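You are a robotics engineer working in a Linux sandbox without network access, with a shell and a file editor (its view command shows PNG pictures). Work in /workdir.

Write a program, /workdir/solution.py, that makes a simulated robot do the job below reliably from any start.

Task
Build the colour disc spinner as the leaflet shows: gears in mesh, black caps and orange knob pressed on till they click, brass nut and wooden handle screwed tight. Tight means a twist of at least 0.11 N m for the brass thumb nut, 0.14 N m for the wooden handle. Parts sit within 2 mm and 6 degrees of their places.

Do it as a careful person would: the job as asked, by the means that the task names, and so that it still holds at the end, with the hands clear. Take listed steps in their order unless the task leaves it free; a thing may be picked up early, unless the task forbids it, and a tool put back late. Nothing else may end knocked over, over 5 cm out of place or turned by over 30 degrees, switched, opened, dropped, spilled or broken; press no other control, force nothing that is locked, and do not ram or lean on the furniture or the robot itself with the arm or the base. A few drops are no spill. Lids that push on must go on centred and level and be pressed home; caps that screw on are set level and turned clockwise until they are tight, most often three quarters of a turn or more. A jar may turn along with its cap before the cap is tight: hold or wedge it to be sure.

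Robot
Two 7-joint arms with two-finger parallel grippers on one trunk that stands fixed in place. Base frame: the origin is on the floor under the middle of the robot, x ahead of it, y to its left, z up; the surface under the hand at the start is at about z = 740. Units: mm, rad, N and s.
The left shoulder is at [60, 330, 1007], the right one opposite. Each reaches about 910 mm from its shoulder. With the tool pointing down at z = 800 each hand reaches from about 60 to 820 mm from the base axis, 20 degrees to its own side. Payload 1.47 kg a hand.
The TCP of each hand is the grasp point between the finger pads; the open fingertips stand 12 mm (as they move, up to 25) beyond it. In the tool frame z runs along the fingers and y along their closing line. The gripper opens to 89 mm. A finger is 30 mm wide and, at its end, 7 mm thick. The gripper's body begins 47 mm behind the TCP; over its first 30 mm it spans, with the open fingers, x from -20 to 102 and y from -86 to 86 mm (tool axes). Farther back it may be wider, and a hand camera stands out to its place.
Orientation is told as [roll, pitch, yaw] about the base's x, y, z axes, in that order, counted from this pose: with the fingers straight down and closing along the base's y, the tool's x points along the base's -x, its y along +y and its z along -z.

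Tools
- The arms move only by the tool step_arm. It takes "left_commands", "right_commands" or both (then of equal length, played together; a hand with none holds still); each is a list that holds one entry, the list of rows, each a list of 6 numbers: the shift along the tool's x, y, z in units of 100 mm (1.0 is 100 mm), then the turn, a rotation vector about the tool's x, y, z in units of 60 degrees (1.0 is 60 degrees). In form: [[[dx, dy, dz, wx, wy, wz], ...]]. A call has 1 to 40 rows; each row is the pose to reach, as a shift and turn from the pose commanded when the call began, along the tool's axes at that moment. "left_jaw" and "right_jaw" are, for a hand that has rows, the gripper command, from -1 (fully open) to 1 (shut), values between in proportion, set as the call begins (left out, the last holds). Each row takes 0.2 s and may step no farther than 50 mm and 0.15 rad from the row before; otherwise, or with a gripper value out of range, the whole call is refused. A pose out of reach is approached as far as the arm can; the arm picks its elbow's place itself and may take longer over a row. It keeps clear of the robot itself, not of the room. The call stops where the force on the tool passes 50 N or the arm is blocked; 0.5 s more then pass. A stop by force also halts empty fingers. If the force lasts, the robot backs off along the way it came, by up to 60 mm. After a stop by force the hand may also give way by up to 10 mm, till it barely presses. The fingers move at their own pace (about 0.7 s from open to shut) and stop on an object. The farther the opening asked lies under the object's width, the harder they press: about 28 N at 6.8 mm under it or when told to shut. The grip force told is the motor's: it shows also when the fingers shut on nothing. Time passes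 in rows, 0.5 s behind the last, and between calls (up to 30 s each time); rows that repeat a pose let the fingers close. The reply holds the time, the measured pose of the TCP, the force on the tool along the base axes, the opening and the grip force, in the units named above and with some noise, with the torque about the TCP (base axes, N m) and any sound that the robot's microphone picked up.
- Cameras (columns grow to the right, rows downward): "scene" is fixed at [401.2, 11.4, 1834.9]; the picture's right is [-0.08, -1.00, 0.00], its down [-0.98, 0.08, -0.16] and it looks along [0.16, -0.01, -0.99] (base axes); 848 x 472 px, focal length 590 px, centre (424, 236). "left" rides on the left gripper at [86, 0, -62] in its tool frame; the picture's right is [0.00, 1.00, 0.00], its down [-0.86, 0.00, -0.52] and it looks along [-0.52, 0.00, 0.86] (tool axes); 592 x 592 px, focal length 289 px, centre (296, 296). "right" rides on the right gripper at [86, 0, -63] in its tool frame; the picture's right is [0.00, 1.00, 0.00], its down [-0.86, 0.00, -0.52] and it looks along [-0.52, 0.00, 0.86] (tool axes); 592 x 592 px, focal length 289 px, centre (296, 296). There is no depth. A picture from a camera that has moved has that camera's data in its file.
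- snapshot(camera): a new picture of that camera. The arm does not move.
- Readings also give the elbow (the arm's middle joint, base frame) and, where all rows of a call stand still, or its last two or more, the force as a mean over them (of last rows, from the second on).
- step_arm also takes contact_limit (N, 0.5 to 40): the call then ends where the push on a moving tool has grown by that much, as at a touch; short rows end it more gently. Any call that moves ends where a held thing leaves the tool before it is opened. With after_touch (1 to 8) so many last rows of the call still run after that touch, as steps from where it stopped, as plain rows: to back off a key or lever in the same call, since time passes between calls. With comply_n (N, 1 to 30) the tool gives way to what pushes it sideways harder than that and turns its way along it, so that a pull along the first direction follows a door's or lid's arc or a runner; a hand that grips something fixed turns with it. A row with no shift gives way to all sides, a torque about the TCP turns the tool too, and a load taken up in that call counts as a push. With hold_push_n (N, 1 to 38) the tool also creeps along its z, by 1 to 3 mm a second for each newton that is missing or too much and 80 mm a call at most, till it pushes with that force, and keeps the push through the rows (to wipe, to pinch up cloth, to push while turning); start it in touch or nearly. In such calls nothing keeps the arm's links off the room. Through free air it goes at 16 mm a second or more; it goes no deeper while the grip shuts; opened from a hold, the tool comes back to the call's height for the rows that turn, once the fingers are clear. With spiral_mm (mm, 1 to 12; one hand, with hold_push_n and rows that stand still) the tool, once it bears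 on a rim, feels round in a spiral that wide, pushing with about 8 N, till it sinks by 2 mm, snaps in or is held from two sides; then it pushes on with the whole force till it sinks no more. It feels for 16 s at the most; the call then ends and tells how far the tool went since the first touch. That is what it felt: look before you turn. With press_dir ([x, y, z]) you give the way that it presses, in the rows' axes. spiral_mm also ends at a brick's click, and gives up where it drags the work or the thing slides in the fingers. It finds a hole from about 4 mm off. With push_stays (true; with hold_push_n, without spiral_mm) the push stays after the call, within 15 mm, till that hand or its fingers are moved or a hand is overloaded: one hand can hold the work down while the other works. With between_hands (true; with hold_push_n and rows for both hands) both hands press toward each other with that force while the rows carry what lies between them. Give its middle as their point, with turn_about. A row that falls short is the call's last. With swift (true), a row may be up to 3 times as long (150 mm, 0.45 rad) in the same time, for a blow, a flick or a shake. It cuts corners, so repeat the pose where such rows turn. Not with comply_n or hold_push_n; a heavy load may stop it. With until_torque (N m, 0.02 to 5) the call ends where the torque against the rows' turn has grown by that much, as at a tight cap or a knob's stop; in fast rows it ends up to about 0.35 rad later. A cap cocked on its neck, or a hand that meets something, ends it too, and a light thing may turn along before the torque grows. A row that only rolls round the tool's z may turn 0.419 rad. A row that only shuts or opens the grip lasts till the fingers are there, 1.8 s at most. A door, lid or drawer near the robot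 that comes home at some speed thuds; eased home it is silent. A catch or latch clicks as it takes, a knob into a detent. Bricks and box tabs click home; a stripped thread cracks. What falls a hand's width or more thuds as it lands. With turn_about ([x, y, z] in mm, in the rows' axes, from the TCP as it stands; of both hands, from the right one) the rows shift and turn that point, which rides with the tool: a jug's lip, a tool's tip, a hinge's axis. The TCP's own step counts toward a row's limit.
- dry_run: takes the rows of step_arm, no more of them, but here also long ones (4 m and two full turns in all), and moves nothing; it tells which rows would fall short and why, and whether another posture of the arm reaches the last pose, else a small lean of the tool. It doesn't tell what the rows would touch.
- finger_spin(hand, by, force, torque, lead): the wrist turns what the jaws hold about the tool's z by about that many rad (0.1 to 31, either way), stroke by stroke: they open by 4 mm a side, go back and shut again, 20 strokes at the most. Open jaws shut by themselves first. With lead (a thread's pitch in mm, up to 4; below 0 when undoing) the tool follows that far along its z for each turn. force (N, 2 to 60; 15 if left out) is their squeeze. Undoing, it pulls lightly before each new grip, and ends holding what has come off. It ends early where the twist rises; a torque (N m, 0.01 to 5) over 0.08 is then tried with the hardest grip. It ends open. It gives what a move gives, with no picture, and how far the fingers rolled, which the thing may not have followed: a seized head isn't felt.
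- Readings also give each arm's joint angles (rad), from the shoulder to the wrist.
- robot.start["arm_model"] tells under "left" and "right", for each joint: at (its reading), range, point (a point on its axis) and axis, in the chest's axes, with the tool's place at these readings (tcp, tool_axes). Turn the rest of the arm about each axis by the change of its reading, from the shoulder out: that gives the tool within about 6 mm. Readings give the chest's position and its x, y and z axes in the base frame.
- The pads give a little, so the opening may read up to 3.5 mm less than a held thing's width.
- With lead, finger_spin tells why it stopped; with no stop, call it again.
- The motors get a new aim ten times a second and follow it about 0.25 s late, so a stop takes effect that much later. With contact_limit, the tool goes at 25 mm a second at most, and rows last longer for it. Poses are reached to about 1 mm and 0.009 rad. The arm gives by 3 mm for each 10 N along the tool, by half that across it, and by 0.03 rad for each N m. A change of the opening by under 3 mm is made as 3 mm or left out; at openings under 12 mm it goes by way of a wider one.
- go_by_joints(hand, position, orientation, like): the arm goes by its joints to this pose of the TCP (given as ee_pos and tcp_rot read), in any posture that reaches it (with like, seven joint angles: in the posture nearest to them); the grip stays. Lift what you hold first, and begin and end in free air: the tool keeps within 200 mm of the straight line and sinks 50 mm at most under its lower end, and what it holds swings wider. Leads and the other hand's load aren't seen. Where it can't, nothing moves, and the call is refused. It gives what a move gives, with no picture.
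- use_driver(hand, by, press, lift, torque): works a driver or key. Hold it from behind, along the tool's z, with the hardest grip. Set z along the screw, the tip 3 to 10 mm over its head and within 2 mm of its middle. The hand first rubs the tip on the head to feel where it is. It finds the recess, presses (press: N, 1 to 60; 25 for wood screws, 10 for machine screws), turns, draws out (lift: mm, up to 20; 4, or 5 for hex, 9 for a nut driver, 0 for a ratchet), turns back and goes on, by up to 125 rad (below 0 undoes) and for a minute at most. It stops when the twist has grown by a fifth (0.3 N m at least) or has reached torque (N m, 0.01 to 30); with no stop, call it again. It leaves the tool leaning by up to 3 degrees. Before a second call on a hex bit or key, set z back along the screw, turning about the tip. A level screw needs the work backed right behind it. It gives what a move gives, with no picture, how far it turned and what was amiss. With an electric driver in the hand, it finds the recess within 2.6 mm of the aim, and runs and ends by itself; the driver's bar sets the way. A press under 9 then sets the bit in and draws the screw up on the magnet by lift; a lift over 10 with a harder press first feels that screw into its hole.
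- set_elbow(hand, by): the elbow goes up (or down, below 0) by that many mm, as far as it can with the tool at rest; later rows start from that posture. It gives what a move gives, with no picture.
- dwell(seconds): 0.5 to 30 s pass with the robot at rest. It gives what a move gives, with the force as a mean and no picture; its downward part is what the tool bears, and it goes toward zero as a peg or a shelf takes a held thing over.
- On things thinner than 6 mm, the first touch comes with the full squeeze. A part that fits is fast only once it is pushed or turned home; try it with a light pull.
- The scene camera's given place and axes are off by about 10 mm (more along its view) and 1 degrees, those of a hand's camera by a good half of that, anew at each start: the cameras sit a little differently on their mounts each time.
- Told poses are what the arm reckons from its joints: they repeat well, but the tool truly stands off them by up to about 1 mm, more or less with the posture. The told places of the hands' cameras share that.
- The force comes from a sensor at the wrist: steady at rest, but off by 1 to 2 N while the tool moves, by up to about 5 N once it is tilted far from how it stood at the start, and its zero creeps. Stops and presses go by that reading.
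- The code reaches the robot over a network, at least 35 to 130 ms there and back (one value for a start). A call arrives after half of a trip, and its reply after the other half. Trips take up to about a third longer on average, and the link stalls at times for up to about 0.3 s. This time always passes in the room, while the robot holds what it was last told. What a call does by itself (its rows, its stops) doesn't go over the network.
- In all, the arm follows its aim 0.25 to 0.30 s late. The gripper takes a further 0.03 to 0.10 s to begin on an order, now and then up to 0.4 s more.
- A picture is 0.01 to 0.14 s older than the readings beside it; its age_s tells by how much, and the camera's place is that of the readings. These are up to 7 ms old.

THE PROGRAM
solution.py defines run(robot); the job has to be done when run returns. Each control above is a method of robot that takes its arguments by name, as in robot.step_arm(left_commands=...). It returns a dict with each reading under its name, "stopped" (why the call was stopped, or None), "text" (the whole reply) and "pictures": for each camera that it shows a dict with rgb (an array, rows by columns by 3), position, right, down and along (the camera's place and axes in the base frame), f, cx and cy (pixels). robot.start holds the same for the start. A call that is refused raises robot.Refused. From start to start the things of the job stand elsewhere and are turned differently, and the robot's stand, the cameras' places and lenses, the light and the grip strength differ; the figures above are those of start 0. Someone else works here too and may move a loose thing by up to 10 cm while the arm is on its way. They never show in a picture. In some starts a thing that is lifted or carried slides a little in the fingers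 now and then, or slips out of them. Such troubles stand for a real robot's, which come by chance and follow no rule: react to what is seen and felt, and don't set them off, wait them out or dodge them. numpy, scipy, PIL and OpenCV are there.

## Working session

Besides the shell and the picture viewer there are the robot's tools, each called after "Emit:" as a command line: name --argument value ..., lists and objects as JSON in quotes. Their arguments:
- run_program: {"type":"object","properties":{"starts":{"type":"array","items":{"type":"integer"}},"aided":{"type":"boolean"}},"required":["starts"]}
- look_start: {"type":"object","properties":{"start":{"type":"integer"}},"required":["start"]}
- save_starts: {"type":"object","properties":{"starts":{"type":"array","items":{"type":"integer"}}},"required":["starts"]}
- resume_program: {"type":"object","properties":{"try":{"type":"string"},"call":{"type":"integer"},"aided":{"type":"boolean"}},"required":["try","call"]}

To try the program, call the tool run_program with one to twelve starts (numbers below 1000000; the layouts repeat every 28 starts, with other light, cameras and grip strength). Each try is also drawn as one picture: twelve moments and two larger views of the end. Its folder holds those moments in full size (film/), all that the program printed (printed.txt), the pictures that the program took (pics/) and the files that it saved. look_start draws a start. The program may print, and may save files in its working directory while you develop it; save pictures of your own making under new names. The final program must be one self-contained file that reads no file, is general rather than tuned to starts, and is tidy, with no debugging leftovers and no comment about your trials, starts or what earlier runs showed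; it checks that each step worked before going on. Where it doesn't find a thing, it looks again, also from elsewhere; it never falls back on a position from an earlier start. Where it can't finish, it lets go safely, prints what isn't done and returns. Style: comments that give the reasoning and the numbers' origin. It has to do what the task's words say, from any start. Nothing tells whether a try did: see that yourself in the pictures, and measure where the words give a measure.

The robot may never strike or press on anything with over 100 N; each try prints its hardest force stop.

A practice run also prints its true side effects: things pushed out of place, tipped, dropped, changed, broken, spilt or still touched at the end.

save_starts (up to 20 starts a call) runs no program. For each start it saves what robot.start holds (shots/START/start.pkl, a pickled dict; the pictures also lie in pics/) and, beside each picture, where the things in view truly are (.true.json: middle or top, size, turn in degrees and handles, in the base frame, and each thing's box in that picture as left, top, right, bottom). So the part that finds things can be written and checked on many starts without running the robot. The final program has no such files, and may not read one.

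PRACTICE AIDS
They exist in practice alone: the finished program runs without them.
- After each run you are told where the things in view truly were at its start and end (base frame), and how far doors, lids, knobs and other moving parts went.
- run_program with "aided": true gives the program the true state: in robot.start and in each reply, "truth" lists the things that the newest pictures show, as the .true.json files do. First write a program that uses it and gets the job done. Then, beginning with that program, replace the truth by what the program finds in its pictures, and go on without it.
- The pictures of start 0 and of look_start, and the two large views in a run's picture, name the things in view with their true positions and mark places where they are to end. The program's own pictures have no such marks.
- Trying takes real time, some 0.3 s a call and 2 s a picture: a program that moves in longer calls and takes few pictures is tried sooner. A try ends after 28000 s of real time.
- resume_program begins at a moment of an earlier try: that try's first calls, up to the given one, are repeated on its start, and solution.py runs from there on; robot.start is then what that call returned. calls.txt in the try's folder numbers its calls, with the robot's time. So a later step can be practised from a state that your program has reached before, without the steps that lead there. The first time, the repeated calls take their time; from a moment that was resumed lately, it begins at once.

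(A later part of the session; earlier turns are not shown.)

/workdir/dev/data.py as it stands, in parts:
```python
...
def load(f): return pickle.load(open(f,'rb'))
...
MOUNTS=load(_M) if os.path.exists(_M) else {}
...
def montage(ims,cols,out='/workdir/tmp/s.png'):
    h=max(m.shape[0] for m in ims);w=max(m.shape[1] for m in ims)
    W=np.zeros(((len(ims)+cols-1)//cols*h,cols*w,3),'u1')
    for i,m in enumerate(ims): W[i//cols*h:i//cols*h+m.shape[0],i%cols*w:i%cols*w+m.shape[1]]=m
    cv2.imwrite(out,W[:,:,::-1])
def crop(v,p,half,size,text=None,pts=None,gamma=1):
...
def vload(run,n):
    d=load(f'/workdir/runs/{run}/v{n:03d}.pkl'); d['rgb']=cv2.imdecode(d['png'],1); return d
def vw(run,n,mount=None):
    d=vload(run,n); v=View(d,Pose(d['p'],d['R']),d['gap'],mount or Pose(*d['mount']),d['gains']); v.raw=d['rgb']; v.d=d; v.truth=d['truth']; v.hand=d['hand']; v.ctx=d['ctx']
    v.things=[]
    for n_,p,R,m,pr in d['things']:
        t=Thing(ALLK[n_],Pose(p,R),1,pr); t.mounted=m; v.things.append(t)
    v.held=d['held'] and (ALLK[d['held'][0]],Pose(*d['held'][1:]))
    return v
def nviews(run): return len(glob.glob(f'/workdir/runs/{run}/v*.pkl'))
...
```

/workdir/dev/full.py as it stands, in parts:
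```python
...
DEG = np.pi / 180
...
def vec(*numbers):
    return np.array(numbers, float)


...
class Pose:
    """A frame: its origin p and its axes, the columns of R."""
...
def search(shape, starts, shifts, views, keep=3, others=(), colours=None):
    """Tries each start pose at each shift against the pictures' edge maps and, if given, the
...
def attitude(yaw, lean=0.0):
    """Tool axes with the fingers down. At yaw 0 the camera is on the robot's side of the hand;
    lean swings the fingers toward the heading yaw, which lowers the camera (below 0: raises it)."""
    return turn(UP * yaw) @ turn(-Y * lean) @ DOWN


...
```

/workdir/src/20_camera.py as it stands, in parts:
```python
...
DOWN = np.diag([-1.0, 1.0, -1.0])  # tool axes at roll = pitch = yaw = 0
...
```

Emit:
run_program --starts '[200,201,202,203,204,205,206,207,208]'

```text
start 200: the program ran to its end; ended at 1907 s after 743 calls; force stops 0; side effects: none; picture: runs/032_start200/film.png
truly, at the start (base frame, mm): spinner base middle [647.0, 15.0, 793.0], turned 14.0 degrees; short white spacer middle [784.0, 309.0, 750.0], turned 71.0 degrees; short white spacer middle [627.0, 265.0, 761.0], turned -135.0 degrees; tall grey spacer middle [669.0, 180.0, 766.0], turned 45.0 degrees; yellow double gear middle [754.0, 218.0, 771.0], turned 102.0 degrees; green pinion middle [573.0, 455.0, 760.0], turned -175.0 degrees; red crank gear middle [686.0, 389.0, 767.0], turned -96.0 degrees; rainbow disc middle [731.0, -269.0, 763.0], turned -161.0 degrees; black axle cap middle [560.0, -354.0, 747.0], turned -23.0 degrees; black axle cap middle [578.0, -234.0, 763.0], turned -83.0 degrees; orange crank knob middle [621.0, -274.0, 764.0], turned -176.0 degrees; brass thumb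 nut middle [533.0, -300.0, 747.0], turned -94.0 degrees; wooden handle middle [801.0, -415.0, 753.0], turned -84.0 degrees; disc parts board middle [680.0, -288.0, 748.0], turned -90.0 degrees; blue cloth middle [661.0, -508.0, 766.0], its own corners [[783.0, -505.0, 745.0], [676.0, -545.0, 745.0], [540.0, -535.0, 764.0], [673.0, -515.0, 792.0]], 20% lying open; grey tray middle [685.0, -535.0, 752.0], turned -180.0 degrees
truly, at the end (base frame, mm): spinner base middle [400.0, 1.0, 793.0], turned 90.0 degrees; short white spacer middle [400.0, 84.0, 767.0], turned -100.0 degrees; yellow double gear middle [399.0, 29.0, 787.0], turned 121.0 degrees; green pinion middle [400.0, 84.0, 803.0], turned -37.0 degrees; red crank gear middle [399.0, -34.0, 793.0], turned -174.0 degrees; rainbow disc middle [400.0, 84.0, 827.0], turned -37.0 degrees; black axle cap middle [399.0, -34.0, 810.0], turned 12.0 degrees; black axle cap middle [400.0, 29.0, 810.0], turned -20.0 degrees; orange crank knob middle [431.0, -30.0, 805.0], turned -101.0 degrees; brass thumb nut middle [400.0, 84.0, 843.0], turned -38.0 degrees; wooden handle middle [399.0, -121.0, 800.0], turned 133.0 degrees; gear parts board middle [645.0, 289.0, 748.0], turned -89.0 degrees; disc parts board middle [680.0, -288.0, 748.0], turned -90.0 degrees; blue cloth middle [661.0, -509.0, 766.0], its own corners [[783.0, -505.0, 745.0], [675.0, -545.0, 745.0], [540.0, -535.0, 764.0], [673.0, -515.0, 792.0]], 20% lying open; grey tray middle [685.0, -535.0, 752.0], turned 180.0 degrees; orange t-shirt middle [695.0, 555.0, 746.0], its own corners (two of the hem, then the upper outer ends) [[861.0, 679.0, 742.0], [528.0, 679.0, 742.0], [626.0, 576.0, 745.0], [763.0, 572.0, 745.0]], the middle of its top edge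 [695.0, 655.0, 746.0], 49% lying open
short white spacer on the middle axle: it isn't at [ 736. -272.  763.]
short white spacer on the long axle: the right hand can't get a close look at [ 892. -225.  750.]
short white spacer on the long axle: it doesn't look as expected from over the grasp
short white spacer on the long axle: it isn't at [ 785. -388.  766.]
short white spacer on the long axle: it isn't at [ 736. -272.  764.]
short white spacer on the long axle: it isn't at [246. 189. 748.]
red crank gear on the first axle: it has slid by 5 mm in the fingers
The spinner is built.

start 201: the program ran to its end; ended at 1046 s after 396 calls; force stops 0; side effects: none; picture: runs/032_start201/film.png
truly, at the start (base frame, mm): spinner base middle [557.0, -93.0, 793.0], turned -3.0 degrees; short white spacer middle [623.0, 191.0, 761.0], turned -104.0 degrees; short white spacer middle [555.0, 193.0, 761.0], turned -149.0 degrees; tall grey spacer middle [760.0, 106.0, 750.0], turned -89.0 degrees; yellow double gear middle [669.0, 80.0, 769.0], turned 85.0 degrees; green pinion middle [560.0, 289.0, 787.0], turned 79.0 degrees; red crank gear middle [664.0, 283.0, 767.0], turned 76.0 degrees; rainbow disc middle [675.0, -336.0, 763.0], turned -83.0 degrees; black axle cap middle [559.0, -340.0, 763.0], turned 158.0 degrees; black axle cap middle [556.0, -224.0, 747.0], turned -72.0 degrees; orange crank knob middle [667.0, -432.0, 764.0], turned 144.0 degrees; brass thumb nut middle [710.0, -417.0, 763.0], turned -150.0 degrees; wooden handle middle [746.0, -481.0, 769.0], turned 39.0 degrees; gear parts board middle [632.0, 203.0, 748.0], turned -90.0 degrees; disc parts board middle [640.0, -380.0, 748.0], turned -83.0 degrees
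truly, at the end (base frame, mm): spinner base middle [384.0, 1.0, 793.0], turned 91.0 degrees; short white spacer middle [384.0, 83.0, 767.0], turned -97.0 degrees; yellow double gear middle [384.0, 29.0, 787.0], turned 124.0 degrees; green pinion middle [384.0, 83.0, 803.0], turned 50.0 degrees; red crank gear middle [385.0, -34.0, 793.0], turned -174.0 degrees; rainbow disc middle [383.0, 83.0, 827.0], turned -130.0 degrees; black axle cap middle [384.0, 29.0, 810.0], turned -54.0 degrees; black axle cap middle [385.0, -34.0, 810.0], turned 169.0 degrees; orange crank knob middle [416.0, -31.0, 805.0], turned 177.0 degrees; brass thumb nut middle [384.0, 83.0, 843.0], turned -1.0 degrees; wooden handle middle [386.0, -121.0, 800.0], turned -38.0 degrees; gear parts board middle [632.0, 203.0, 748.0], turned -90.0 degrees; disc parts board middle [640.0, -380.0, 748.0], turned -83.0 degrees; orange t-shirt middle [645.0, 455.0, 746.0], its own corners (two of the hem, then the upper outer ends) [[811.0, 579.0, 742.0], [478.0, 579.0, 742.0], [576.0, 476.0, 745.0], [713.0, 472.0, 745.0]], the middle of its top edge [645.0, 555.0, 746.0], 49% lying open; blue cloth middle [611.0, -608.0, 766.0], its own corners [[733.0, -605.0, 745.0], [626.0, -645.0, 745.0], [490.0, -635.0, 764.0], [623.0, -615.0, 792.0]], 20% lying open
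The spinner is built.

start 202: the program ran to its end; ended at 1207 s after 527 calls; force stops 0; side effects: none; picture: runs/032_start202/film.png
truly, at the start (base frame, mm): spinner base middle [602.0, -141.0, 793.0], turned 13.0 degrees; short white spacer middle [544.0, 281.0, 745.0], turned -18.0 degrees; short white spacer middle [566.0, 204.0, 750.0], turned 119.0 degrees; tall grey spacer middle [644.0, 296.0, 766.0], turned 107.0 degrees; yellow double gear middle [692.0, 96.0, 771.0], turned -62.0 degrees; green pinion middle [503.0, 81.0, 755.0], turned 75.0 degrees; red crank gear middle [743.0, 264.0, 767.0], turned -37.0 degrees; rainbow disc middle [714.0, -349.0, 763.0], turned -89.0 degrees; black axle cap middle [526.0, -313.0, 747.0], turned -114.0 degrees; black axle cap middle [568.0, -399.0, 763.0], turned 142.0 degrees; orange crank knob middle [577.0, -459.0, 764.0], turned 122.0 degrees; brass thumb nut middle [689.0, -484.0, 763.0], turned 97.0 degrees; wooden handle middle [550.0, -501.0, 753.0], turned -154.0 degrees; disc parts board middle [675.0, -390.0, 748.0], turned -89.0 degrees
truly, at the end (base frame, mm): spinner base middle [343.0, -2.0, 793.0], turned 90.0 degrees; short white spacer middle [343.0, 80.0, 767.0], turned 92.0 degrees; yellow double gear middle [343.0, 26.0, 787.0], turned 99.0 degrees; green pinion middle [342.0, 80.0, 803.0], turned -48.0 degrees; red crank gear middle [343.0, -37.0, 793.0], turned -176.0 degrees; rainbow disc middle [342.0, 80.0, 827.0], turned 42.0 degrees; black axle cap middle [343.0, -37.0, 810.0], turned -142.0 degrees; black axle cap middle [343.0, 26.0, 810.0], turned -110.0 degrees; orange crank knob middle [375.0, -35.0, 805.0], turned -141.0 degrees; brass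 thumb nut middle [343.0, 81.0, 843.0], turned 58.0 degrees; wooden handle middle [343.0, -124.0, 800.0], turned -105.0 degrees; gear parts board middle [686.0, 193.0, 748.0], turned -90.0 degrees; disc parts board middle [675.0, -390.0, 748.0], turned -89.0 degrees; orange t-shirt middle [695.0, 455.0, 746.0], its own corners (two of the hem, then the upper outer ends) [[861.0, 579.0, 742.0], [528.0, 579.0, 742.0], [626.0, 476.0, 745.0], [763.0, 472.0, 745.0]], the middle of its top edge [695.0, 555.0, 746.0], 49% lying open
base: it slipped out of the fingers
short white spacer on the middle axle: it isn't at [542. 282. 744.]
yellow double gear on the middle axle: it has slid by 3 mm in the fingers
green pinion on the long axle: the left hand was stopped on its way: stopped in row 24 (left hand): the held thing left the tool; the commanded pose is now the measured one
The spinner is built.

start 203: the program ran to its end; ended at 1359 s after 553 calls; force stops 0; side effects: none; picture: runs/032_start203/film.png
truly, at the start (base frame, mm): spinner base middle [618.0, -6.0, 793.0], turned -154.0 degrees; short white spacer middle [655.0, 323.0, 761.0], turned 14.0 degrees; short white spacer middle [822.0, 205.0, 745.0], turned -129.0 degrees; tall grey spacer middle [629.0, 408.0, 766.0], turned 100.0 degrees; yellow double gear middle [697.0, 219.0, 771.0], turned -100.0 degrees; green pinion middle [528.0, 413.0, 755.0], turned 88.0 degrees; red crank gear middle [755.0, 381.0, 767.0], turned 96.0 degrees; rainbow disc middle [764.0, -226.0, 763.0], turned -179.0 degrees; black axle cap middle [695.0, -366.0, 763.0], turned 176.0 degrees; black axle cap middle [596.0, -420.0, 749.0], turned 7.0 degrees; orange crank knob middle [689.0, -425.0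, 748.0], turned -86.0 degrees; brass thumb nut middle [592.0, -326.0, 763.0], turned 51.0 degrees; wooden handle middle [779.0, -331.0, 769.0], turned -165.0 degrees
truly, at the end (base frame, mm): spinner base middle [401.0, -1.0, 793.0], turned 90.0 degrees; short white spacer middle [400.0, 81.0, 767.0], turned 102.0 degrees; yellow double gear middle [401.0, 27.0, 787.0], turned -69.0 degrees; green pinion middle [400.0, 82.0, 803.0], turned 114.0 degrees; red crank gear middle [401.0, -36.0, 793.0], turned -3.0 degrees; rainbow disc middle [400.0, 82.0, 827.0], turned 25.0 degrees; black axle cap middle [400.0, 27.0, 810.0], turned -122.0 degrees; black axle cap middle [401.0, -36.0, 810.0], turned -175.0 degrees; orange crank knob middle [369.0, -35.0, 805.0], turned -148.0 degrees; brass thumb nut middle [400.0, 81.0, 843.0], turned 176.0 degrees; wooden handle middle [402.0, -123.0, 800.0], turned -18.0 degrees; disc parts board middle [682.0, -268.0, 748.0], turned -91.0 degrees; gear parts board middle [685.0, 300.0, 748.0], turned -94.0 degrees; blue cloth middle [661.0, -509.0, 766.0], its own corners [[783.0, -505.0, 745.0], [675.0, -545.0, 745.0], [540.0, -535.0, 764.0], [673.0, -515.0, 792.0]], 20% lying open; grey tray middle [685.0, -535.0, 752.0], turned 180.0 degrees; orange t-shirt middle [695.0, 555.0, 746.0], its own corners (two of the hem, then the upper outer ends) [[861.0, 679.0, 742.0], [529.0, 679.0, 742.0], [626.0, 576.0, 745.0], [764.0, 571.0, 745.0]], the middle of its top edge [695.0, 655.0, 746.0], 49% lying open
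short white spacer on the long axle: the fingers met something 10 mm short of the grasp
short white spacer on the long axle: the fingers met something 10 mm short of the grasp
short white spacer on the long axle: the fingers met something 8 mm short of the grasp
short white spacer on the long axle: the fingers met something 7 mm short of the grasp
short white spacer on the long axle: what looks like it at [822. 204. 745.] can't be taken
short white spacer on the long axle: the fingers met something 8 mm short of the grasp
short white spacer on the long axle: the fingers met something 6 mm short of the grasp
The spinner is built.

start 204: the program ran to its end; ended at 1322 s after 549 calls; force stops 0; side effects: none; picture: runs/032_start204/film.png
truly, at the start (base frame, mm): spinner base middle [568.0, -43.0, 793.0], turned -87.0 degrees; short white spacer middle [565.0, 323.0, 761.0], turned -90.0 degrees; short white spacer middle [506.0, 271.0, 750.0], turned -86.0 degrees; tall grey spacer middle [770.0, 245.0, 750.0], turned -87.0 degrees; yellow double gear middle [705.0, 151.0, 771.0], turned -118.0 degrees; green pinion middle [459.0, 339.0, 756.0], turned 91.0 degrees; red crank gear middle [653.0, 300.0, 767.0], turned -30.0 degrees; rainbow disc middle [693.0, -292.0, 763.0], turned 3.0 degrees; black axle cap middle [569.0, -423.0, 763.0], turned -135.0 degrees; black axle cap middle [493.0, -330.0, 747.0], turned -170.0 degrees; orange crank knob middle [722.0, -427.0, 764.0], turned 47.0 degrees; brass thumb nut middle [493.0, -269.0, 747.0], turned 71.0 degrees; wooden handle middle [470.0, -454.0, 753.0], turned -130.0 degrees; disc parts board middle [633.0, -340.0, 748.0], turned -95.0 degrees; blue cloth middle [611.0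, -559.0, 766.0], its own corners [[733.0, -555.0, 745.0], [625.0, -595.0, 745.0], [490.0, -585.0, 764.0], [623.0, -565.0, 792.0]], 20% lying open; grey tray middle [635.0, -585.0, 752.0], turned 180.0 degrees
truly, at the end (base frame, mm): spinner base middle [383.0, 0.0, 793.0], turned 90.0 degrees; short white spacer middle [383.0, 83.0, 767.0], turned -150.0 degrees; yellow double gear middle [383.0, 28.0, 787.0], turned -163.0 degrees; green pinion middle [383.0, 83.0, 803.0], turned -151.0 degrees; red crank gear middle [383.0, -35.0, 793.0], turned -2.0 degrees; rainbow disc middle [383.0, 82.0, 827.0], turned 29.0 degrees; black axle cap middle [383.0, 29.0, 810.0], turned 3.0 degrees; black axle cap middle [383.0, -35.0, 810.0], turned -148.0 degrees; orange crank knob middle [351.0, -34.0, 805.0], turned -2.0 degrees; brass thumb nut middle [383.0, 83.0, 843.0], turned 159.0 degrees; wooden handle middle [383.0, -122.0, 800.0], turned 92.0 degrees; gear parts board middle [630.0, 238.0, 748.0], turned -90.0 degrees; disc parts board middle [633.0, -340.0, 748.0], turned -95.0 degrees; orange t-shirt middle [645.0, 505.0, 746.0], its own corners (two of the hem, then the upper outer ends) [[811.0, 629.0, 742.0], [479.0, 629.0, 742.0], [576.0, 526.0, 745.0], [714.0, 521.0, 745.0]], the middle of its top edge [645.0, 605.0, 746.0], 49% lying open; blue cloth middle [611.0, -559.0, 766.0], its own corners [[733.0, -555.0, 745.0], [625.0, -595.0, 745.0], [490.0, -585.0, 764.0], [623.0, -565.0, 792.0]], 20% lying open; grey tray middle [635.0, -585.0, 752.0], turned 180.0 degrees
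short white spacer on the middle axle: the left hand was stopped on its way: stopped in row 1 (left hand): the held thing left the tool; the commanded pose is now the measured one
orange knob on the crank pin: the right hand was stopped on its way: stopped in row 19 (right hand): the held thing left the tool; the commanded pose is now the measured one
The spinner is built.

start 205: the program ran to its end; ended at 1153 s after 467 calls; force stops 0; side effects: none; picture: runs/032_start205/film.png
truly, at the start (base frame, mm): spinner base middle [578.0, -139.0, 793.0], turned -179.0 degrees; short white spacer middle [609.0, 349.0, 761.0], turned -177.0 degrees; short white spacer middle [614.0, 252.0, 761.0], turned -52.0 degrees; tall grey spacer middle [670.0, 190.0, 766.0], turned 168.0 degrees; yellow double gear middle [774.0, 177.0, 771.0], turned 89.0 degrees; green pinion middle [695.0, 127.0, 787.0], turned 106.0 degrees; red crank gear middle [733.0, 312.0, 767.0], turned 171.0 degrees; rainbow disc middle [734.0, -300.0, 763.0], turned -36.0 degrees; black axle cap middle [661.0, -406.0, 763.0], turned -43.0 degrees; black axle cap middle [621.0, -341.0, 763.0], turned 133.0 degrees; orange crank knob middle [529.0, -466.0, 748.0], turned -179.0 degrees; brass thumb nut middle [658.0, -467.0, 753.0], turned -178.0 degrees; wooden handle middle [596.0, -262.0, 769.0], turned -2.0 degrees; disc parts board middle [680.0, -338.0, 748.0], turned -90.0 degrees; blue cloth middle [661.0, -559.0, 766.0], its own corners [[783.0, -555.0, 745.0], [676.0, -595.0, 745.0], [540.0, -586.0, 764.0], [673.0, -565.0, 792.0]], 20% lying open; grey tray middle [685.0, -585.0, 752.0], turned -180.0 degrees
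truly, at the end (base frame, mm): spinner base middle [399.0, -1.0, 793.0], turned 89.0 degrees; short white spacer middle [400.0, 82.0, 767.0], turned -70.0 degrees; yellow double gear middle [399.0, 27.0, 787.0], turned 36.0 degrees; green pinion middle [400.0, 82.0, 803.0], turned 74.0 degrees; red crank gear middle [399.0, -36.0, 793.0], turned -176.0 degrees; rainbow disc middle [401.0, 81.0, 827.0], turned 164.0 degrees; black axle cap middle [400.0, 28.0, 810.0], turned 40.0 degrees; black axle cap middle [399.0, -36.0, 810.0], turned -131.0 degrees; orange crank knob middle [430.0, -34.0, 805.0], turned -27.0 degrees; brass thumb nut middle [400.0, 82.0, 843.0], turned 154.0 degrees; wooden handle middle [398.0, -123.0, 800.0], turned -174.0 degrees; gear parts board middle [680.0, 238.0, 748.0], turned -90.0 degrees; disc parts board middle [680.0, -338.0, 748.0], turned -90.0 degrees; orange t-shirt middle [695.0, 505.0, 746.0], its own corners (two of the hem, then the upper outer ends) [[861.0, 629.0, 742.0], [528.0, 629.0, 742.0], [626.0, 526.0, 745.0], [763.0, 522.0, 745.0]], the middle of its top edge [695.0, 605.0, 746.0], 49% lying open; blue cloth middle [661.0, -559.0, 766.0], its own corners [[783.0, -555.0, 745.0], [676.0, -595.0, 745.0], [540.0, -586.0, 764.0], [673.0, -565.0, 792.0]], 20% lying open
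tall grey spacer on the first axle: it doesn't look as expected from over the grasp
tall grey spacer on the first axle: it isn't at [670. 190. 766.]
yellow double gear on the middle axle: it slipped out of the fingers
The spinner is built.

start 206: the program ran to its end; ended at 901 s after 349 calls; force stops 0; side effects: none; picture: runs/032_start206/film.png
truly, at the start (base frame, mm): spinner base middle [638.0, 96.0, 793.0], turned 168.0 degrees; short white spacer middle [586.0, 541.0, 745.0], turned -30.0 degrees; short white spacer middle [613.0, 379.0, 761.0], turned -94.0 degrees; tall grey spacer middle [646.0, 539.0, 750.0], turned -39.0 degrees; yellow double gear middle [758.0, 301.0, 771.0], turned 16.0 degrees; green pinion middle [614.0, 451.0, 787.0], turned -173.0 degrees; red crank gear middle [588.0, 300.0, 767.0], turned -180.0 degrees; rainbow disc middle [717.0, -132.0, 763.0], turned -94.0 degrees; black axle cap middle [589.0, -67.0, 763.0], turned 97.0 degrees; black axle cap middle [577.0, -132.0, 763.0], turned -124.0 degrees; orange crank knob middle [639.0, -292.0, 756.0], turned 177.0 degrees; brass thumb nut middle [758.0, -268.0, 763.0], turned -44.0 degrees; wooden handle middle [624.0, -149.0, 769.0], turned -157.0 degrees; gear parts board middle [678.0, 382.0, 748.0], turned -93.0 degrees; disc parts board middle [674.0, -169.0, 748.0], turned -94.0 degrees; orange t-shirt middle [695.0, 655.0, 746.0], its own corners (two of the hem, then the upper outer ends) [[861.0, 779.0, 742.0], [528.0, 779.0, 742.0], [626.0, 676.0, 745.0], [763.0, 672.0, 745.0]], the middle of its top edge [695.0, 755.0, 746.0], 49% lying open
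truly, at the end (base frame, mm): spinner base middle [398.0, 0.0, 793.0], turned 89.0 degrees; short white spacer middle [399.0, 82.0, 767.0], turned -34.0 degrees; yellow double gear middle [398.0, 28.0, 787.0], turned 36.0 degrees; green pinion middle [400.0, 82.0, 803.0], turned 106.0 degrees; red crank gear middle [398.0, -35.0, 793.0], turned -176.0 degrees; rainbow disc middle [400.0, 82.0, 827.0], turned -164.0 degrees; black axle cap middle [399.0, 28.0, 810.0], turned 145.0 degrees; black axle cap middle [398.0, -35.0, 810.0], turned -88.0 degrees; orange crank knob middle [430.0, -33.0, 805.0], turned -90.0 degrees; brass thumb nut middle [399.0, 82.0, 843.0], turned -53.0 degrees; wooden handle middle [397.0, -122.0, 800.0], turned -30.0 degrees; blue cloth middle [661.0, -408.0, 766.0], its own corners [[783.0, -405.0, 745.0], [675.0, -445.0, 745.0], [540.0, -435.0, 764.0], [673.0, -415.0, 792.0]], 20% lying open; disc parts board middle [674.0, -169.0, 748.0], turned -94.0 degrees; gear parts board middle [678.0, 382.0, 748.0], turned -93.0 degrees; grey tray middle [685.0, -435.0, 752.0], turned -180.0 degrees
The spinner is built.

start 207: the program ran to its end; ended at 1135 s after 444 calls; force stops 0; side effects: none; picture: runs/032_start207/film.png
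truly, at the start (base frame, mm): spinner base middle [650.0, 43.0, 793.0], turned -168.0 degrees; short white spacer middle [651.0, 313.0, 761.0], turned -87.0 degrees; short white spacer middle [549.0, 190.0, 745.0], turned 10.0 degrees; tall grey spacer middle [707.0, 358.0, 766.0], turned 160.0 degrees; yellow double gear middle [713.0, 217.0, 771.0], turned 17.0 degrees; green pinion middle [531.0, 402.0, 756.0], turned -98.0 degrees; red crank gear middle [786.0, 334.0, 767.0], turned 160.0 degrees; rainbow disc middle [615.0, -165.0, 762.0], turned -58.0 degrees; black axle cap middle [723.0, -416.0, 747.0], turned 83.0 degrees; black axle cap middle [836.0, -242.0, 749.0], turned -172.0 degrees; orange crank knob middle [728.0, -340.0, 764.0], turned -18.0 degrees; brass thumb nut middle [619.0, -313.0, 763.0], turned 116.0 degrees; wooden handle middle [493.0, -378.0, 753.0], turned 48.0 degrees; gear parts board middle [694.0, 283.0, 748.0], turned -97.0 degrees
truly, at the end (base frame, mm): spinner base middle [398.0, 0.0, 793.0], turned 89.0 degrees; short white spacer middle [400.0, 83.0, 767.0], turned -144.0 degrees; yellow double gear middle [398.0, 28.0, 787.0], turned 5.0 degrees; green pinion middle [399.0, 83.0, 803.0], turned -47.0 degrees; red crank gear middle [397.0, -35.0, 793.0], turned -176.0 degrees; rainbow disc middle [399.0, 83.0, 827.0], turned 43.0 degrees; black axle cap middle [398.0, -35.0, 810.0], turned 28.0 degrees; black axle cap middle [399.0, 28.0, 810.0], turned -51.0 degrees; orange crank knob middle [429.0, -33.0, 805.0], turned 161.0 degrees; brass thumb nut middle [399.0, 82.0, 843.0], turned 165.0 degrees; wooden handle middle [396.0, -122.0, 800.0], turned -173.0 degrees; disc parts board middle [678.0, -277.0, 748.0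], turned -83.0 degrees; gear parts board middle [694.0, 283.0, 748.0], turned -97.0 degrees; blue cloth middle [661.0, -508.0, 766.0], its own corners [[783.0, -505.0, 745.0], [676.0, -545.0, 745.0], [540.0, -535.0, 764.0], [673.0, -515.0, 792.0]], 20% lying open; grey tray middle [685.0, -535.0, 752.0], turned -180.0 degrees; orange t-shirt middle [695.0, 555.0, 746.0], its own corners (two of the hem, then the upper outer ends) [[861.0, 679.0, 742.0], [528.0, 679.0, 742.0], [626.0, 576.0, 745.0], [763.0, 572.0, 745.0]], the middle of its top edge [695.0, 655.0, 746.0], 49% lying open
The spinner is built.

start 208: the program ran to its end; ended at 957 s after 376 calls; force stops 0; side effects: none; picture: runs/032_start208/film.png
truly, at the start (base frame, mm): spinner base middle [593.0, -2.0, 793.0], turned 158.0 degrees; short white spacer middle [571.0, 159.0, 750.0], turned 2.0 degrees; short white spacer middle [611.0, 364.0, 761.0], turned -172.0 degrees; tall grey spacer middle [525.0, 264.0, 766.0], turned 20.0 degrees; yellow double gear middle [680.0, 228.0, 771.0], turned -90.0 degrees; green pinion middle [542.0, 399.0, 787.0], turned -122.0 degrees; red crank gear middle [734.0, 368.0, 767.0], turned 13.0 degrees; rainbow disc middle [697.0, -266.0, 763.0], turned -173.0 degrees; black axle cap middle [638.0, -117.0, 749.0], turned -179.0 degrees; black axle cap middle [600.0, -251.0, 763.0], turned -116.0 degrees; orange crank knob middle [716.0, -181.0, 764.0], turned -171.0 degrees; brass thumb nut middle [621.0, -376.0, 763.0], turned -50.0 degrees; wooden handle middle [698.0, -396.0, 769.0], turned 127.0 degrees; disc parts board middle [630.0, -288.0, 748.0], turned -90.0 degrees; blue cloth middle [611.0, -508.0, 766.0], its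 own corners [[733.0, -505.0, 745.0], [626.0, -545.0, 745.0], [490.0, -535.0, 764.0], [623.0, -515.0, 792.0]], 20% lying open; gear parts board middle [630.0, 288.0, 748.0], turned -90.0 degrees
truly, at the end (base frame, mm): spinner base middle [400.0, -1.0, 793.0], turned 90.0 degrees; short white spacer middle [399.0, 81.0, 767.0], turned 145.0 degrees; yellow double gear middle [400.0, 27.0, 787.0], turned -106.0 degrees; green pinion middle [399.0, 81.0, 803.0], turned 127.0 degrees; red crank gear middle [400.0, -36.0, 793.0], turned -1.0 degrees; rainbow disc middle [400.0, 81.0, 827.0], turned -143.0 degrees; black axle cap middle [399.0, 27.0, 810.0], turned 5.0 degrees; black axle cap middle [400.0, -36.0, 810.0], turned -37.0 degrees; orange crank knob middle [368.0, -36.0, 805.0], turned -35.0 degrees; brass thumb nut middle [399.0, 81.0, 843.0], turned 76.0 degrees; wooden handle middle [400.0, -123.0, 800.0], turned 141.0 degrees; disc parts board middle [630.0, -288.0, 748.0], turned -90.0 degrees; gear parts board middle [630.0, 288.0, 748.0], turned -90.0 degrees; blue cloth middle [611.0, -508.0, 766.0], its own corners [[733.0, -505.0, 745.0], [626.0, -545.0, 745.0], [490.0, -535.0, 764.0], [623.0, -515.0, 792.0]], 20% lying open; grey tray middle [635.0, -535.0, 752.0], turned -180.0 degrees; orange t-shirt middle [645.0, 555.0, 746.0], its own corners (two of the hem, then the upper outer ends) [[811.0, 679.0, 742.0], [478.0, 679.0, 742.0], [576.0, 576.0, 745.0], [713.0, 572.0, 745.0]], the middle of its top edge [645.0, 655.0, 746.0], 49% lying open
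The spinner is built.
```

```bash
cd /workdir; grep -E '#(14[4-8]|21[7-9]|22[0167-9]|230)\]' runs/031_start175/log.txt | grep step | cut -c1-170; ls runs/032_start200 runs/032_start200/pics | head -30; ls runs/032_start200/pics | wc -l; grep -n 'touch\|changed' runs/032_start203/calls.txt | head -5 | cut -c1-300; head -3 runs/032_start203/calls.txt | cut -c1-300
```

```text
[ 367.9 #144]       step l 12  [811.6 207.7 813.5] [ -0.2  55.  165. ] gap 33.7 F [-0.2  0.1  0.9] q [ 0.   0.9  0.1  1.6 -0.3 -0.4  0.1] E [ 314. 1138.]  
[ 368.9 #146]       step l 1  [812.3 208.5 804.6] [ -0.1  55.  165. ] gap 33.7 F [-0.2  0.1  1. ] q [ 0.   1.   0.1  1.6 -0.3 -0.4  0.1] E [ 314. 1131.]  
[ 371.5 #147]       step l 9 {'contact_limit': 5} [813.2 208.4 777.6] [ -0.1  54.8 165.1] gap 33.7 F [-0.1  0.2  0.8] q [ 0.1  1.   0.1  1.6 -0.3 -0.4  0.1] E [ 312. 1112
[ 373.8 #148]       step l 8  [811.6 208.1 882.7] [ -0.1  54.9 165.1] gap 33.7 F [0.  0.  0.3] q [-0.   0.8  0.1  1.7 -0.3 -0.3  0.1] E [ 325. 1178.]  
[ 514.5 #217]       step l 12  [812.4 208.7 813.6] [  0.1  54.7 165. ] gap 33.7 F [-0.1  0.   0.6] q [-0.   0.9  0.2  1.6 -0.1 -0.4 -0.2] E [ 328. 1137.]  
[ 515.5 #219]       step l 1  [812.1 208.7 803.8] [  0.1  55.  165. ] gap 33.7 F [0.2 0.2 1.8] q [-0.   1.   0.2  1.6 -0.1 -0.4 -0.2] E [ 328. 1130.]  
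[ 518.2 #220]       step l 9 {'contact_limit': 5} [812.1 208.6 774.3] [  0.2  55.  165.1] gap 33.7 F [0.4 0.4 0.8] q [-0.   1.   0.2  1.6 -0.1 -0.4 -0.2] E [ 327. 1109.] 
[ 520.4 #221]       step l 8  [811.5 208.5 882.6] [  0.2  55.  165.1] gap 33.7 F [-0.1  0.2  0.6] q [-0.1  0.8  0.2  1.7 -0.1 -0.3 -0.1] E [ 331. 1178.]  
[ 533.4 #226]       step l 12  [811.4 208.  813.4] [ -0.7  55.3 164.4] gap 34.4 F [-0.1  0.1  1.1] q [ 0.2  1.  -0.3  1.6 -0.7 -0.4  0.7] E [ 286. 1131.]  
[ 534.4 #228]       step l 1  [811.8 208.3 804.1] [ -0.6  55.1 164.5] gap 34.4 F [ 0.2 -0.7  0.5] q [ 0.2  1.  -0.3  1.5 -0.7 -0.5  0.7] E [ 285. 1124.]  
[ 536.9 #229]       step l 9 {'contact_limit': 5} [812.2 208.7 772.3] [ -0.5  54.5 164.4] gap 34.4 F [1.2 0.8 4.9] q [ 0.2  1.1 -0.3  1.5 -0.6 -0.5  0.7] E [ 283. 1102.] 
[ 538.2 #230]       step l 1  [812.3 208.9 771.8] [ -0.2  54.7 164.9] gap 19.3 F [0.5 1.6 6.1] q [ 0.2  1.1 -0.3  1.5 -0.6 -0.5  0.7] E [ 282. 1101.]  
runs/032_start200:
calls.txt
film
film.png
pics
printed.txt
solution.py

runs/032_start200/pics:
000_left.json
000_left.png
000_right.json
000_right.png
000_scene.json
000_scene.png
009_left.json
009_left.png
011_left.json
011_left.png
014_left.json
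014_left.png
016_left.json
016_left.png
018_left.json
018_left.png
021_left.json
021_left.png
023_left.json
023_left.png
026_left.json
442
1 1.0 s go_by_joints
2 2.0 s go_by_joints
3 7.8 s step_arm
```

```bash
cd /workdir; cat > tmp/w8.py <<'E'
from data import *
r='031_start175'
last={}
for n in range(0,76):
    d=vload(r,n)
    for q in d['truth'] or []:
        k=q['name']+('2' if 'white' in q['name'] and q['centre'][0]>800 else '')
        if 'cap' in k: continue
        s=(tuple(q['centre']),q.get('yaw',q.get('turn')),q.get('tilt'))
        if k in last and last[k]!=s and n>30: print(n,d['call'],k,last[k],'->',s)
        last[k]=s
print(q.keys())
E
dev/py tmp/w8.py; grep -E '#(147|229)\]' runs/031_start175/log.txt | grep step | cut -c150-400
```

```text
31 120 tall grey spacer ((391.0, -28.0, 835.0), 22.0, 0) -> ((400.0, -36.0, 772.0), 22.0, 0)
35 132 short white spacer ((655.0, 324.0, 761.0), 14.0, 0) -> ((397.0, 37.0, 831.0), 17.0, 0)
36 139 short white spacer ((397.0, 37.0, 831.0), 17.0, 0) -> ((400.0, 27.0, 767.0), 17.0, 0)
40 150 yellow double gear ((697.0, 219.0, 771.0), -100.0, 0) -> ((696.0, 220.0, 771.0), -100.0, 0)
43 159 yellow double gear ((696.0, 220.0, 771.0), -100.0, 0) -> ((694.0, 219.0, 771.0), -100.0, 0)
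46 170 yellow double gear ((694.0, 219.0, 771.0), -100.0, 0) -> ((693.0, 219.0, 771.0), -100.0, 0)
49 181 yellow double gear ((693.0, 219.0, 771.0), -100.0, 0) -> ((691.0, 219.0, 771.0), -100.0, 0)
65 223 yellow double gear ((691.0, 219.0, 771.0), -100.0, 0) -> ((690.0, 219.0, 771.0), -100.0, 0)
68 240 short white spacer ((400.0, 27.0, 767.0), 17.0, 0) -> ((370.0, 259.0, 745.0), 148.0, 180)
68 240 yellow double gear ((690.0, 219.0, 771.0), -100.0, 0) -> ((688.0, 217.0, 771.0), -100.0, 0)
69 242 short white spacer ((370.0, 259.0, 745.0), 148.0, 180) -> ((400.0, 27.0, 767.0), 17.0, 0)
69 242 short white spacer ((400.0, 27.0, 767.0), 17.0, 0) -> ((370.0, 259.0, 745.0), 148.0, 180)
70 244 short white spacer ((370.0, 259.0, 745.0), 148.0, 180) -> ((400.0, 27.0, 767.0), 17.0, 0)
70 244 short white spacer ((400.0, 27.0, 767.0), 17.0, 0) -> ((370.0, 259.0, 745.0), 148.0, 180)
71 250 short white spacer ((370.0, 259.0, 745.0), 148.0, 180) -> ((400.0, 27.0, 767.0), 17.0, 0)
71 250 short white spacer ((400.0, 27.0, 767.0), 17.0, 0) -> ((391.0, 86.0, 864.0), 127.0, 180)
72 257 short white spacer ((391.0, 86.0, 864.0), 127.0, 180) -> ((400.0, 27.0, 767.0), 17.0, 0)
72 257 short white spacer ((400.0, 27.0, 767.0), 17.0, 0) -> ((400.0, 81.0, 767.0), 127.0, 180)
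73 259 short white spacer ((400.0, 81.0, 767.0), 127.0, 180) -> ((400.0, 27.0, 767.0), 17.0, 0)
73 259 short white spacer ((400.0, 27.0, 767.0), 17.0, 0) -> ((400.0, 81.0, 767.0), 127.0, 180)
74 261 short white spacer ((400.0, 81.0, 767.0), 127.0, 180) -> ((400.0, 27.0, 767.0), 17.0, 0)
74 261 short white spacer ((400.0, 27.0, 767.0), 17.0, 0) -> ((400.0, 81.0, 767.0), 127.0, 180)
75 263 short white spacer ((400.0, 81.0, 767.0), 127.0, 180) -> ((400.0, 27.0, 767.0), 17.0, 0)
75 263 short white spacer ((400.0, 27.0, 767.0), 17.0, 0) -> ((400.0, 81.0, 767.0), 127.0, 180)
dict_keys(['name', 'centre', 'corners', 'top_z', 'own_corners', 'lies_open'])
4  0.1] E [ 312. 1112.] TOUCH 
0.7] E [ 283. 1102.]  
```

```bash
cd /workdir; cat > tmp/w9.py <<'E'
from data import *
import re
rows=[]
for f in sorted(glob.glob('runs/02[5-9]_start*/log.txt')+glob.glob('runs/03[01]_start*/log.txt')):
    for l in open(f):
        m=re.search(r'step [lr] \d+ (\{.*?\})? *\[(.*?)\] \[(.*?)\] gap ([\d.]+) F \[(.*?)\]',l)
        if not m: continue
        p=np.array(m.group(2).split(),float); e=np.array(m.group(3).split(),float)
        R=Rotation.from_euler('xyz',e*DEG).as_matrix()@DOWN
        if R[2,0]>0.6 and p[2]<800:
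            # largest r for which (-r,0,z) is still over the table
            rows.append(([(p[2]+z*R[2,2]-740)/R[2,0] for z in (-77,-90,-110,-140)],np.arccos(-R[2,2])/DEG,p,'TOUCH' in l,m.group(5),f[5:17]))
rows.sort(key=lambda r:r[0][0])
for r in rows[:14]: print(np.round(r[0],1),round(r[1]),r[2],r[3],r[4],r[5])
print(len(rows))
E
dev/py tmp/w9.py; ls runs/018_start1 | head -30; cat dev/x_vis.py | head -30
```

```text
[53.1 57.9 65.1 76.1] 70 [ 373.9 -280.2  763.6] True  0.  -1.1  0.7 031_start179
[53.1 57.9 65.1 76.1] 70 [ 373.8 -280.2  763.6] False  0.  -0.7  0.2 031_start179
[53.1 57.9 65.2 76.1] 70 [ 372.  -274.2  763.6] True -0.1 -0.3  0.9 031_start179
[53.2 57.8 65.  75.7] 70 [ 373.4 -330.   764.1] True  0.4 -0.2  0.2 029_start135
[53.2 58.  65.3 76.3] 70 [ 372.  -274.1  763.5] False  0.1 -0.4  0.3 031_start179
[53.3 57.9 65.1 75.8] 70 [ 373.3 -330.   764.2] False  0.5  0.1 -0.2 029_start135
[53.3 57.9 65.1 75.8] 70 [ 372.6 -273.9  764.2] False -0.4 -0.3  0.6 027_start119
[53.3 58.1 65.4 76.4] 70 [ 373.7 -333.9  763.6] True 4.  1.2 0.6 029_start129
[53.3 58.1 65.4 76.4] 70 [ 373.5 -280.   763.6] True 0.6 1.4 0.1 030_start156
[53.3 58.  65.2 76. ] 70 [ 373.4 -280.9  764.1] True -0.7  0.8  0.  027_start134
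[53.4 58.1 65.4 76.3] 70 [ 372.7 -275.5  763.8] True -0.7  0.1  0.  027_start120
[53.4 58.1 65.4 76.3] 70 [ 372.6 -275.4  763.8] False -0.7 -0.1  0.8 027_start120
[53.4 58.1 65.4 76.3] 70 [ 374.6 -282.9  763.8] True -0.5 -1.   1.5 027_start112
[53.4 58.1 65.4 76.3] 70 [ 374.6 -282.8  763.8] False -0.4 -0.7  0.6 027_start112
490
arm.pkl
calls.txt
film
film.png
log.txt
pics
printed.txt
solution.py
v000.pkl
v001.pkl
v002.pkl
v003.pkl
v004.pkl
MNT={'left':MOUNT.shifted(vec(3.34,5.35,-13.97)),'right':MOUNT.shifted(vec(5.28,2.46,5.42))}
MNT['left'].R=MOUNT.R@turn(vec(.13,.23,-.12)*DEG);MNT['right'].R=MOUNT.R@turn(vec(-.06,-.17,-.46)*DEG)
def view(H,name=None):
    p=H.snap(name); v=View(p,Pose(p['p'],p['R']),p['gap'],MNT[H.name]); v.truth=p['truth']; return v
LEVEL=[3,3,.01,1e-4,1e-4,.05]
def tpose(t,K,off=0):
    return Pose(vec(*t['centre'][:2],t['foot_top_z'][0]),turn(UP*(t['yaw']+off)*DEG))
def fitbase(B,V,others=()):
    f=fit(BASE.shape,B,V,LEVEL,(6,4,2,1.5,1),others=others,slack=.2); return f.pose
def fithand(K,G,v):
    f=fit(K.shape,v.tool@G,[v],[2,.3,1,.01,.03,.1],(4,2,1.5,1),frame=v.tool.R,slack=.1,pivot=UP*K.height)
    return v.tool.inverse()@f.pose,f.score
def TP(H): return Pose(H.p,H.R)
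def short(r):
    s=r.get('stopped') or ''
    return ('touch' if 'changed by as much' in s else s[:150]),[e[:200] for e in extra(r) if e!=s]
def rp(io,H,tag,r=None):
    r=r or io.last
    print(f"{tag}: t={io.last['time']} p={H.p} rot={np.degrees(H.get('tcp_rot'))} gap={H.gap} F={H.F} T={H.get('ft_torque')} {short(r)}",flush=True)
def _call(s,name,**k):
    r=getattr(s.r,name)(**k)
    if 'left_ee_pos' in r: s.last=r
    return r
IO.call=_call
rep=rp
```

```bash
cd /workdir; ls runs/018_start1/*.pkl runs/018_start1/pics | tr '\n' ' ' | cut -c1-900; cat > tmp/w10.py <<'E'
from data import *
r='018_start1'
ims=[]
for n in range(nviews(r)):
    d=vload(r,n); ims.append(cv2.resize(d['rgb'],(296,296))); print(n,d['hand'],d['p'],d['gap'],list(d.keys()) if n==0 else '')
montage(ims,4)
a=load(f'runs/{r}/arm.pkl'); print(type(a), list(a)[:5] if isinstance(a,dict) else len(a))
E
dev/py tmp/w10.py; tail -30 runs/018_start1/solution.py
```

```text
runs/018_start1/arm.pkl runs/018_start1/v000.pkl runs/018_start1/v001.pkl runs/018_start1/v002.pkl runs/018_start1/v003.pkl runs/018_start1/v004.pkl  runs/018_start1/pics: 000_left.json 000_left.png 000_right.json 000_right.png 000_scene.json 000_scene.png 014_right.json 014_right.png 017_right.json 017_right.png 019_right.json 019_right.png 022_right.json 022_right.png 024_right.json 024_right.png 
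0 right [ 449.8  -10.  1010.3] 88.8 ['f', 'cx', 'cy', 'png', 'p', 'R', 'gap', 'hand', 'truth', 'mount', 'gains', 'ctx', 'things', 'held', 'call', 'rgb']
1 right [ 449.7   -9.9 1010.1] 88.8 
2 right [ 449.7   -9.9 1010.1] 88.8 
3 right [ 449.7   -9.9 1010.1] 88.8 
4 right [ 449.7   -9.9 1010.1] 88.8 
<class 'dict'> ['left', 'right']
def init(self, robot): _init(self, robot); _D['job'] = self
Job.__init__ = init
_run = run
def run(robot):
    try: _run(robot)
    except Exception:
        _log(traceback.format_exc()); raise
    _log('end')

def run(robot):
    j = Job(robot); L, R = j.hands
    j.things = []
    def elbow(h, by):
        r = j.link.call('set_elbow', hand=h.name, by=by); print(h.name, by, r['time'], r[h.name + '_elbow'], r[h.name + '_joint angles'], r[h.name + '_ee_pos'], r['stopped'], [l for l in r['text'].split('\n') if not l.startswith(('left_', 'right_', 'chest', 'time'))])
    print(robot.start['arm_model'])
    pickle.dump(robot.start['arm_model'], open('arm.pkl', 'wb'))
    elbow(R, 100); elbow(R, 100); elbow(L, 100); elbow(R, -150); elbow(R, 300)
    j.travel(L, Pose([450, 120, 930], attitude(90 * DEG)), 30)
    j.travel(R, Pose([450, -80, 1000], attitude(90 * DEG, 50 * DEG)))
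    R.move(Pose([450, -10, 1010], attitude(90 * DEG, 55 * DEG))); R.look()
    j.travel(L, Pose([450, 120, 930], attitude(180 * DEG)), 30); R.look()
    j.travel(L, Pose([450, 120, 930], attitude(270 * DEG)), 30); R.look()
    L.set_gap(88); R.look()
    L.set_gap(0); R.look()
    j.travel(L, Pose([400, 450, 1000], attitude(150 * DEG)))
    R.move(Pose([450, -200, 1000], attitude(130 * DEG)))
    for yaw in (-80, -65, -50):
        j.travel(R, Pose([370, -276, 880], attitude(yaw * DEG, -70 * DEG)))
        elbow(R, 100)
    j.travel(R, Pose([400, -450, 1000], attitude(-150 * DEG))); elbow(R, 100)
```

View /workdir/tmp/s.png

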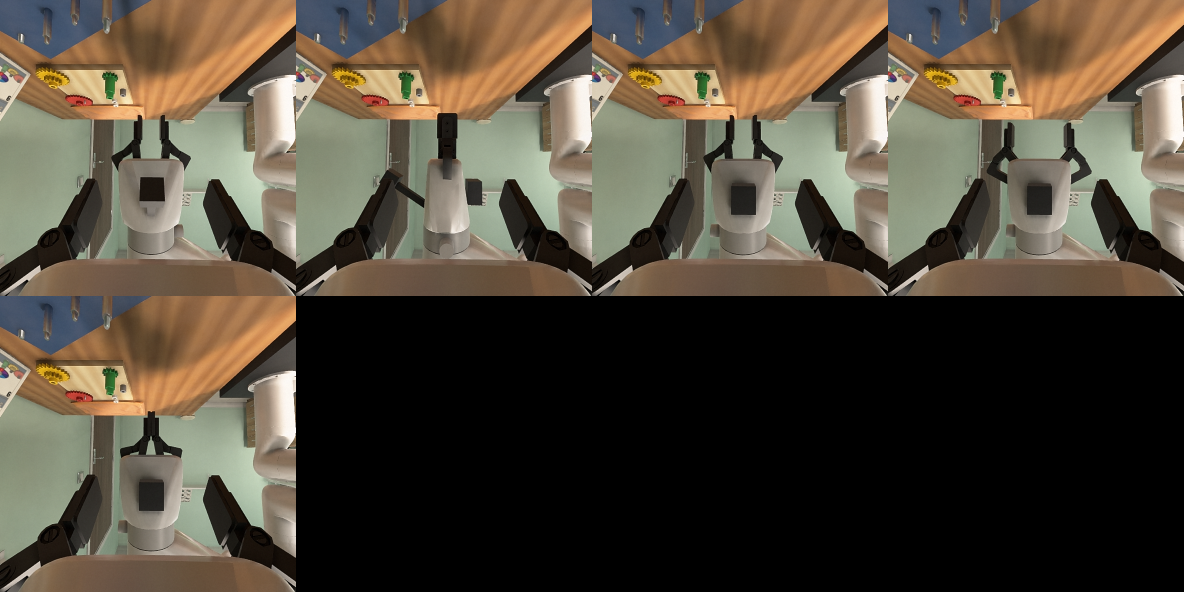

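```bash
cd /workdir; cat > tmp/w10.py <<'E'
from data import *
r='018_start1'
ims=[]
M=MOUNTS[1,'right']
def edges(lo,hi):
    c=[np.array(p,float) for p in product(*zip(lo,hi))]
    return np.vstack([np.linspace(a,b,25) for a in c for b in c if (a!=b).sum()==1])
for n,yaw in ((1,180),(2,270),(0,90)):
    v=vw(r,n,M); L=Pose([450,120,930],attitude(yaw*DEG))
    pts=[(L@edges((-55,-19,-76),(-25,19,-116)),(255,0,255)),(L@edges((38,-25,-115),(106,25,-47)),(0,255,255)),(L@edges((-38,-50,-160),(38,50,-47)),(0,255,0))]
    ims.append(crop(v,L@vec(0,0,-90),130,520,str(n),pts))
montage(ims,3)
E
dev/py tmp/w10.py
```

```text
(no output)
```

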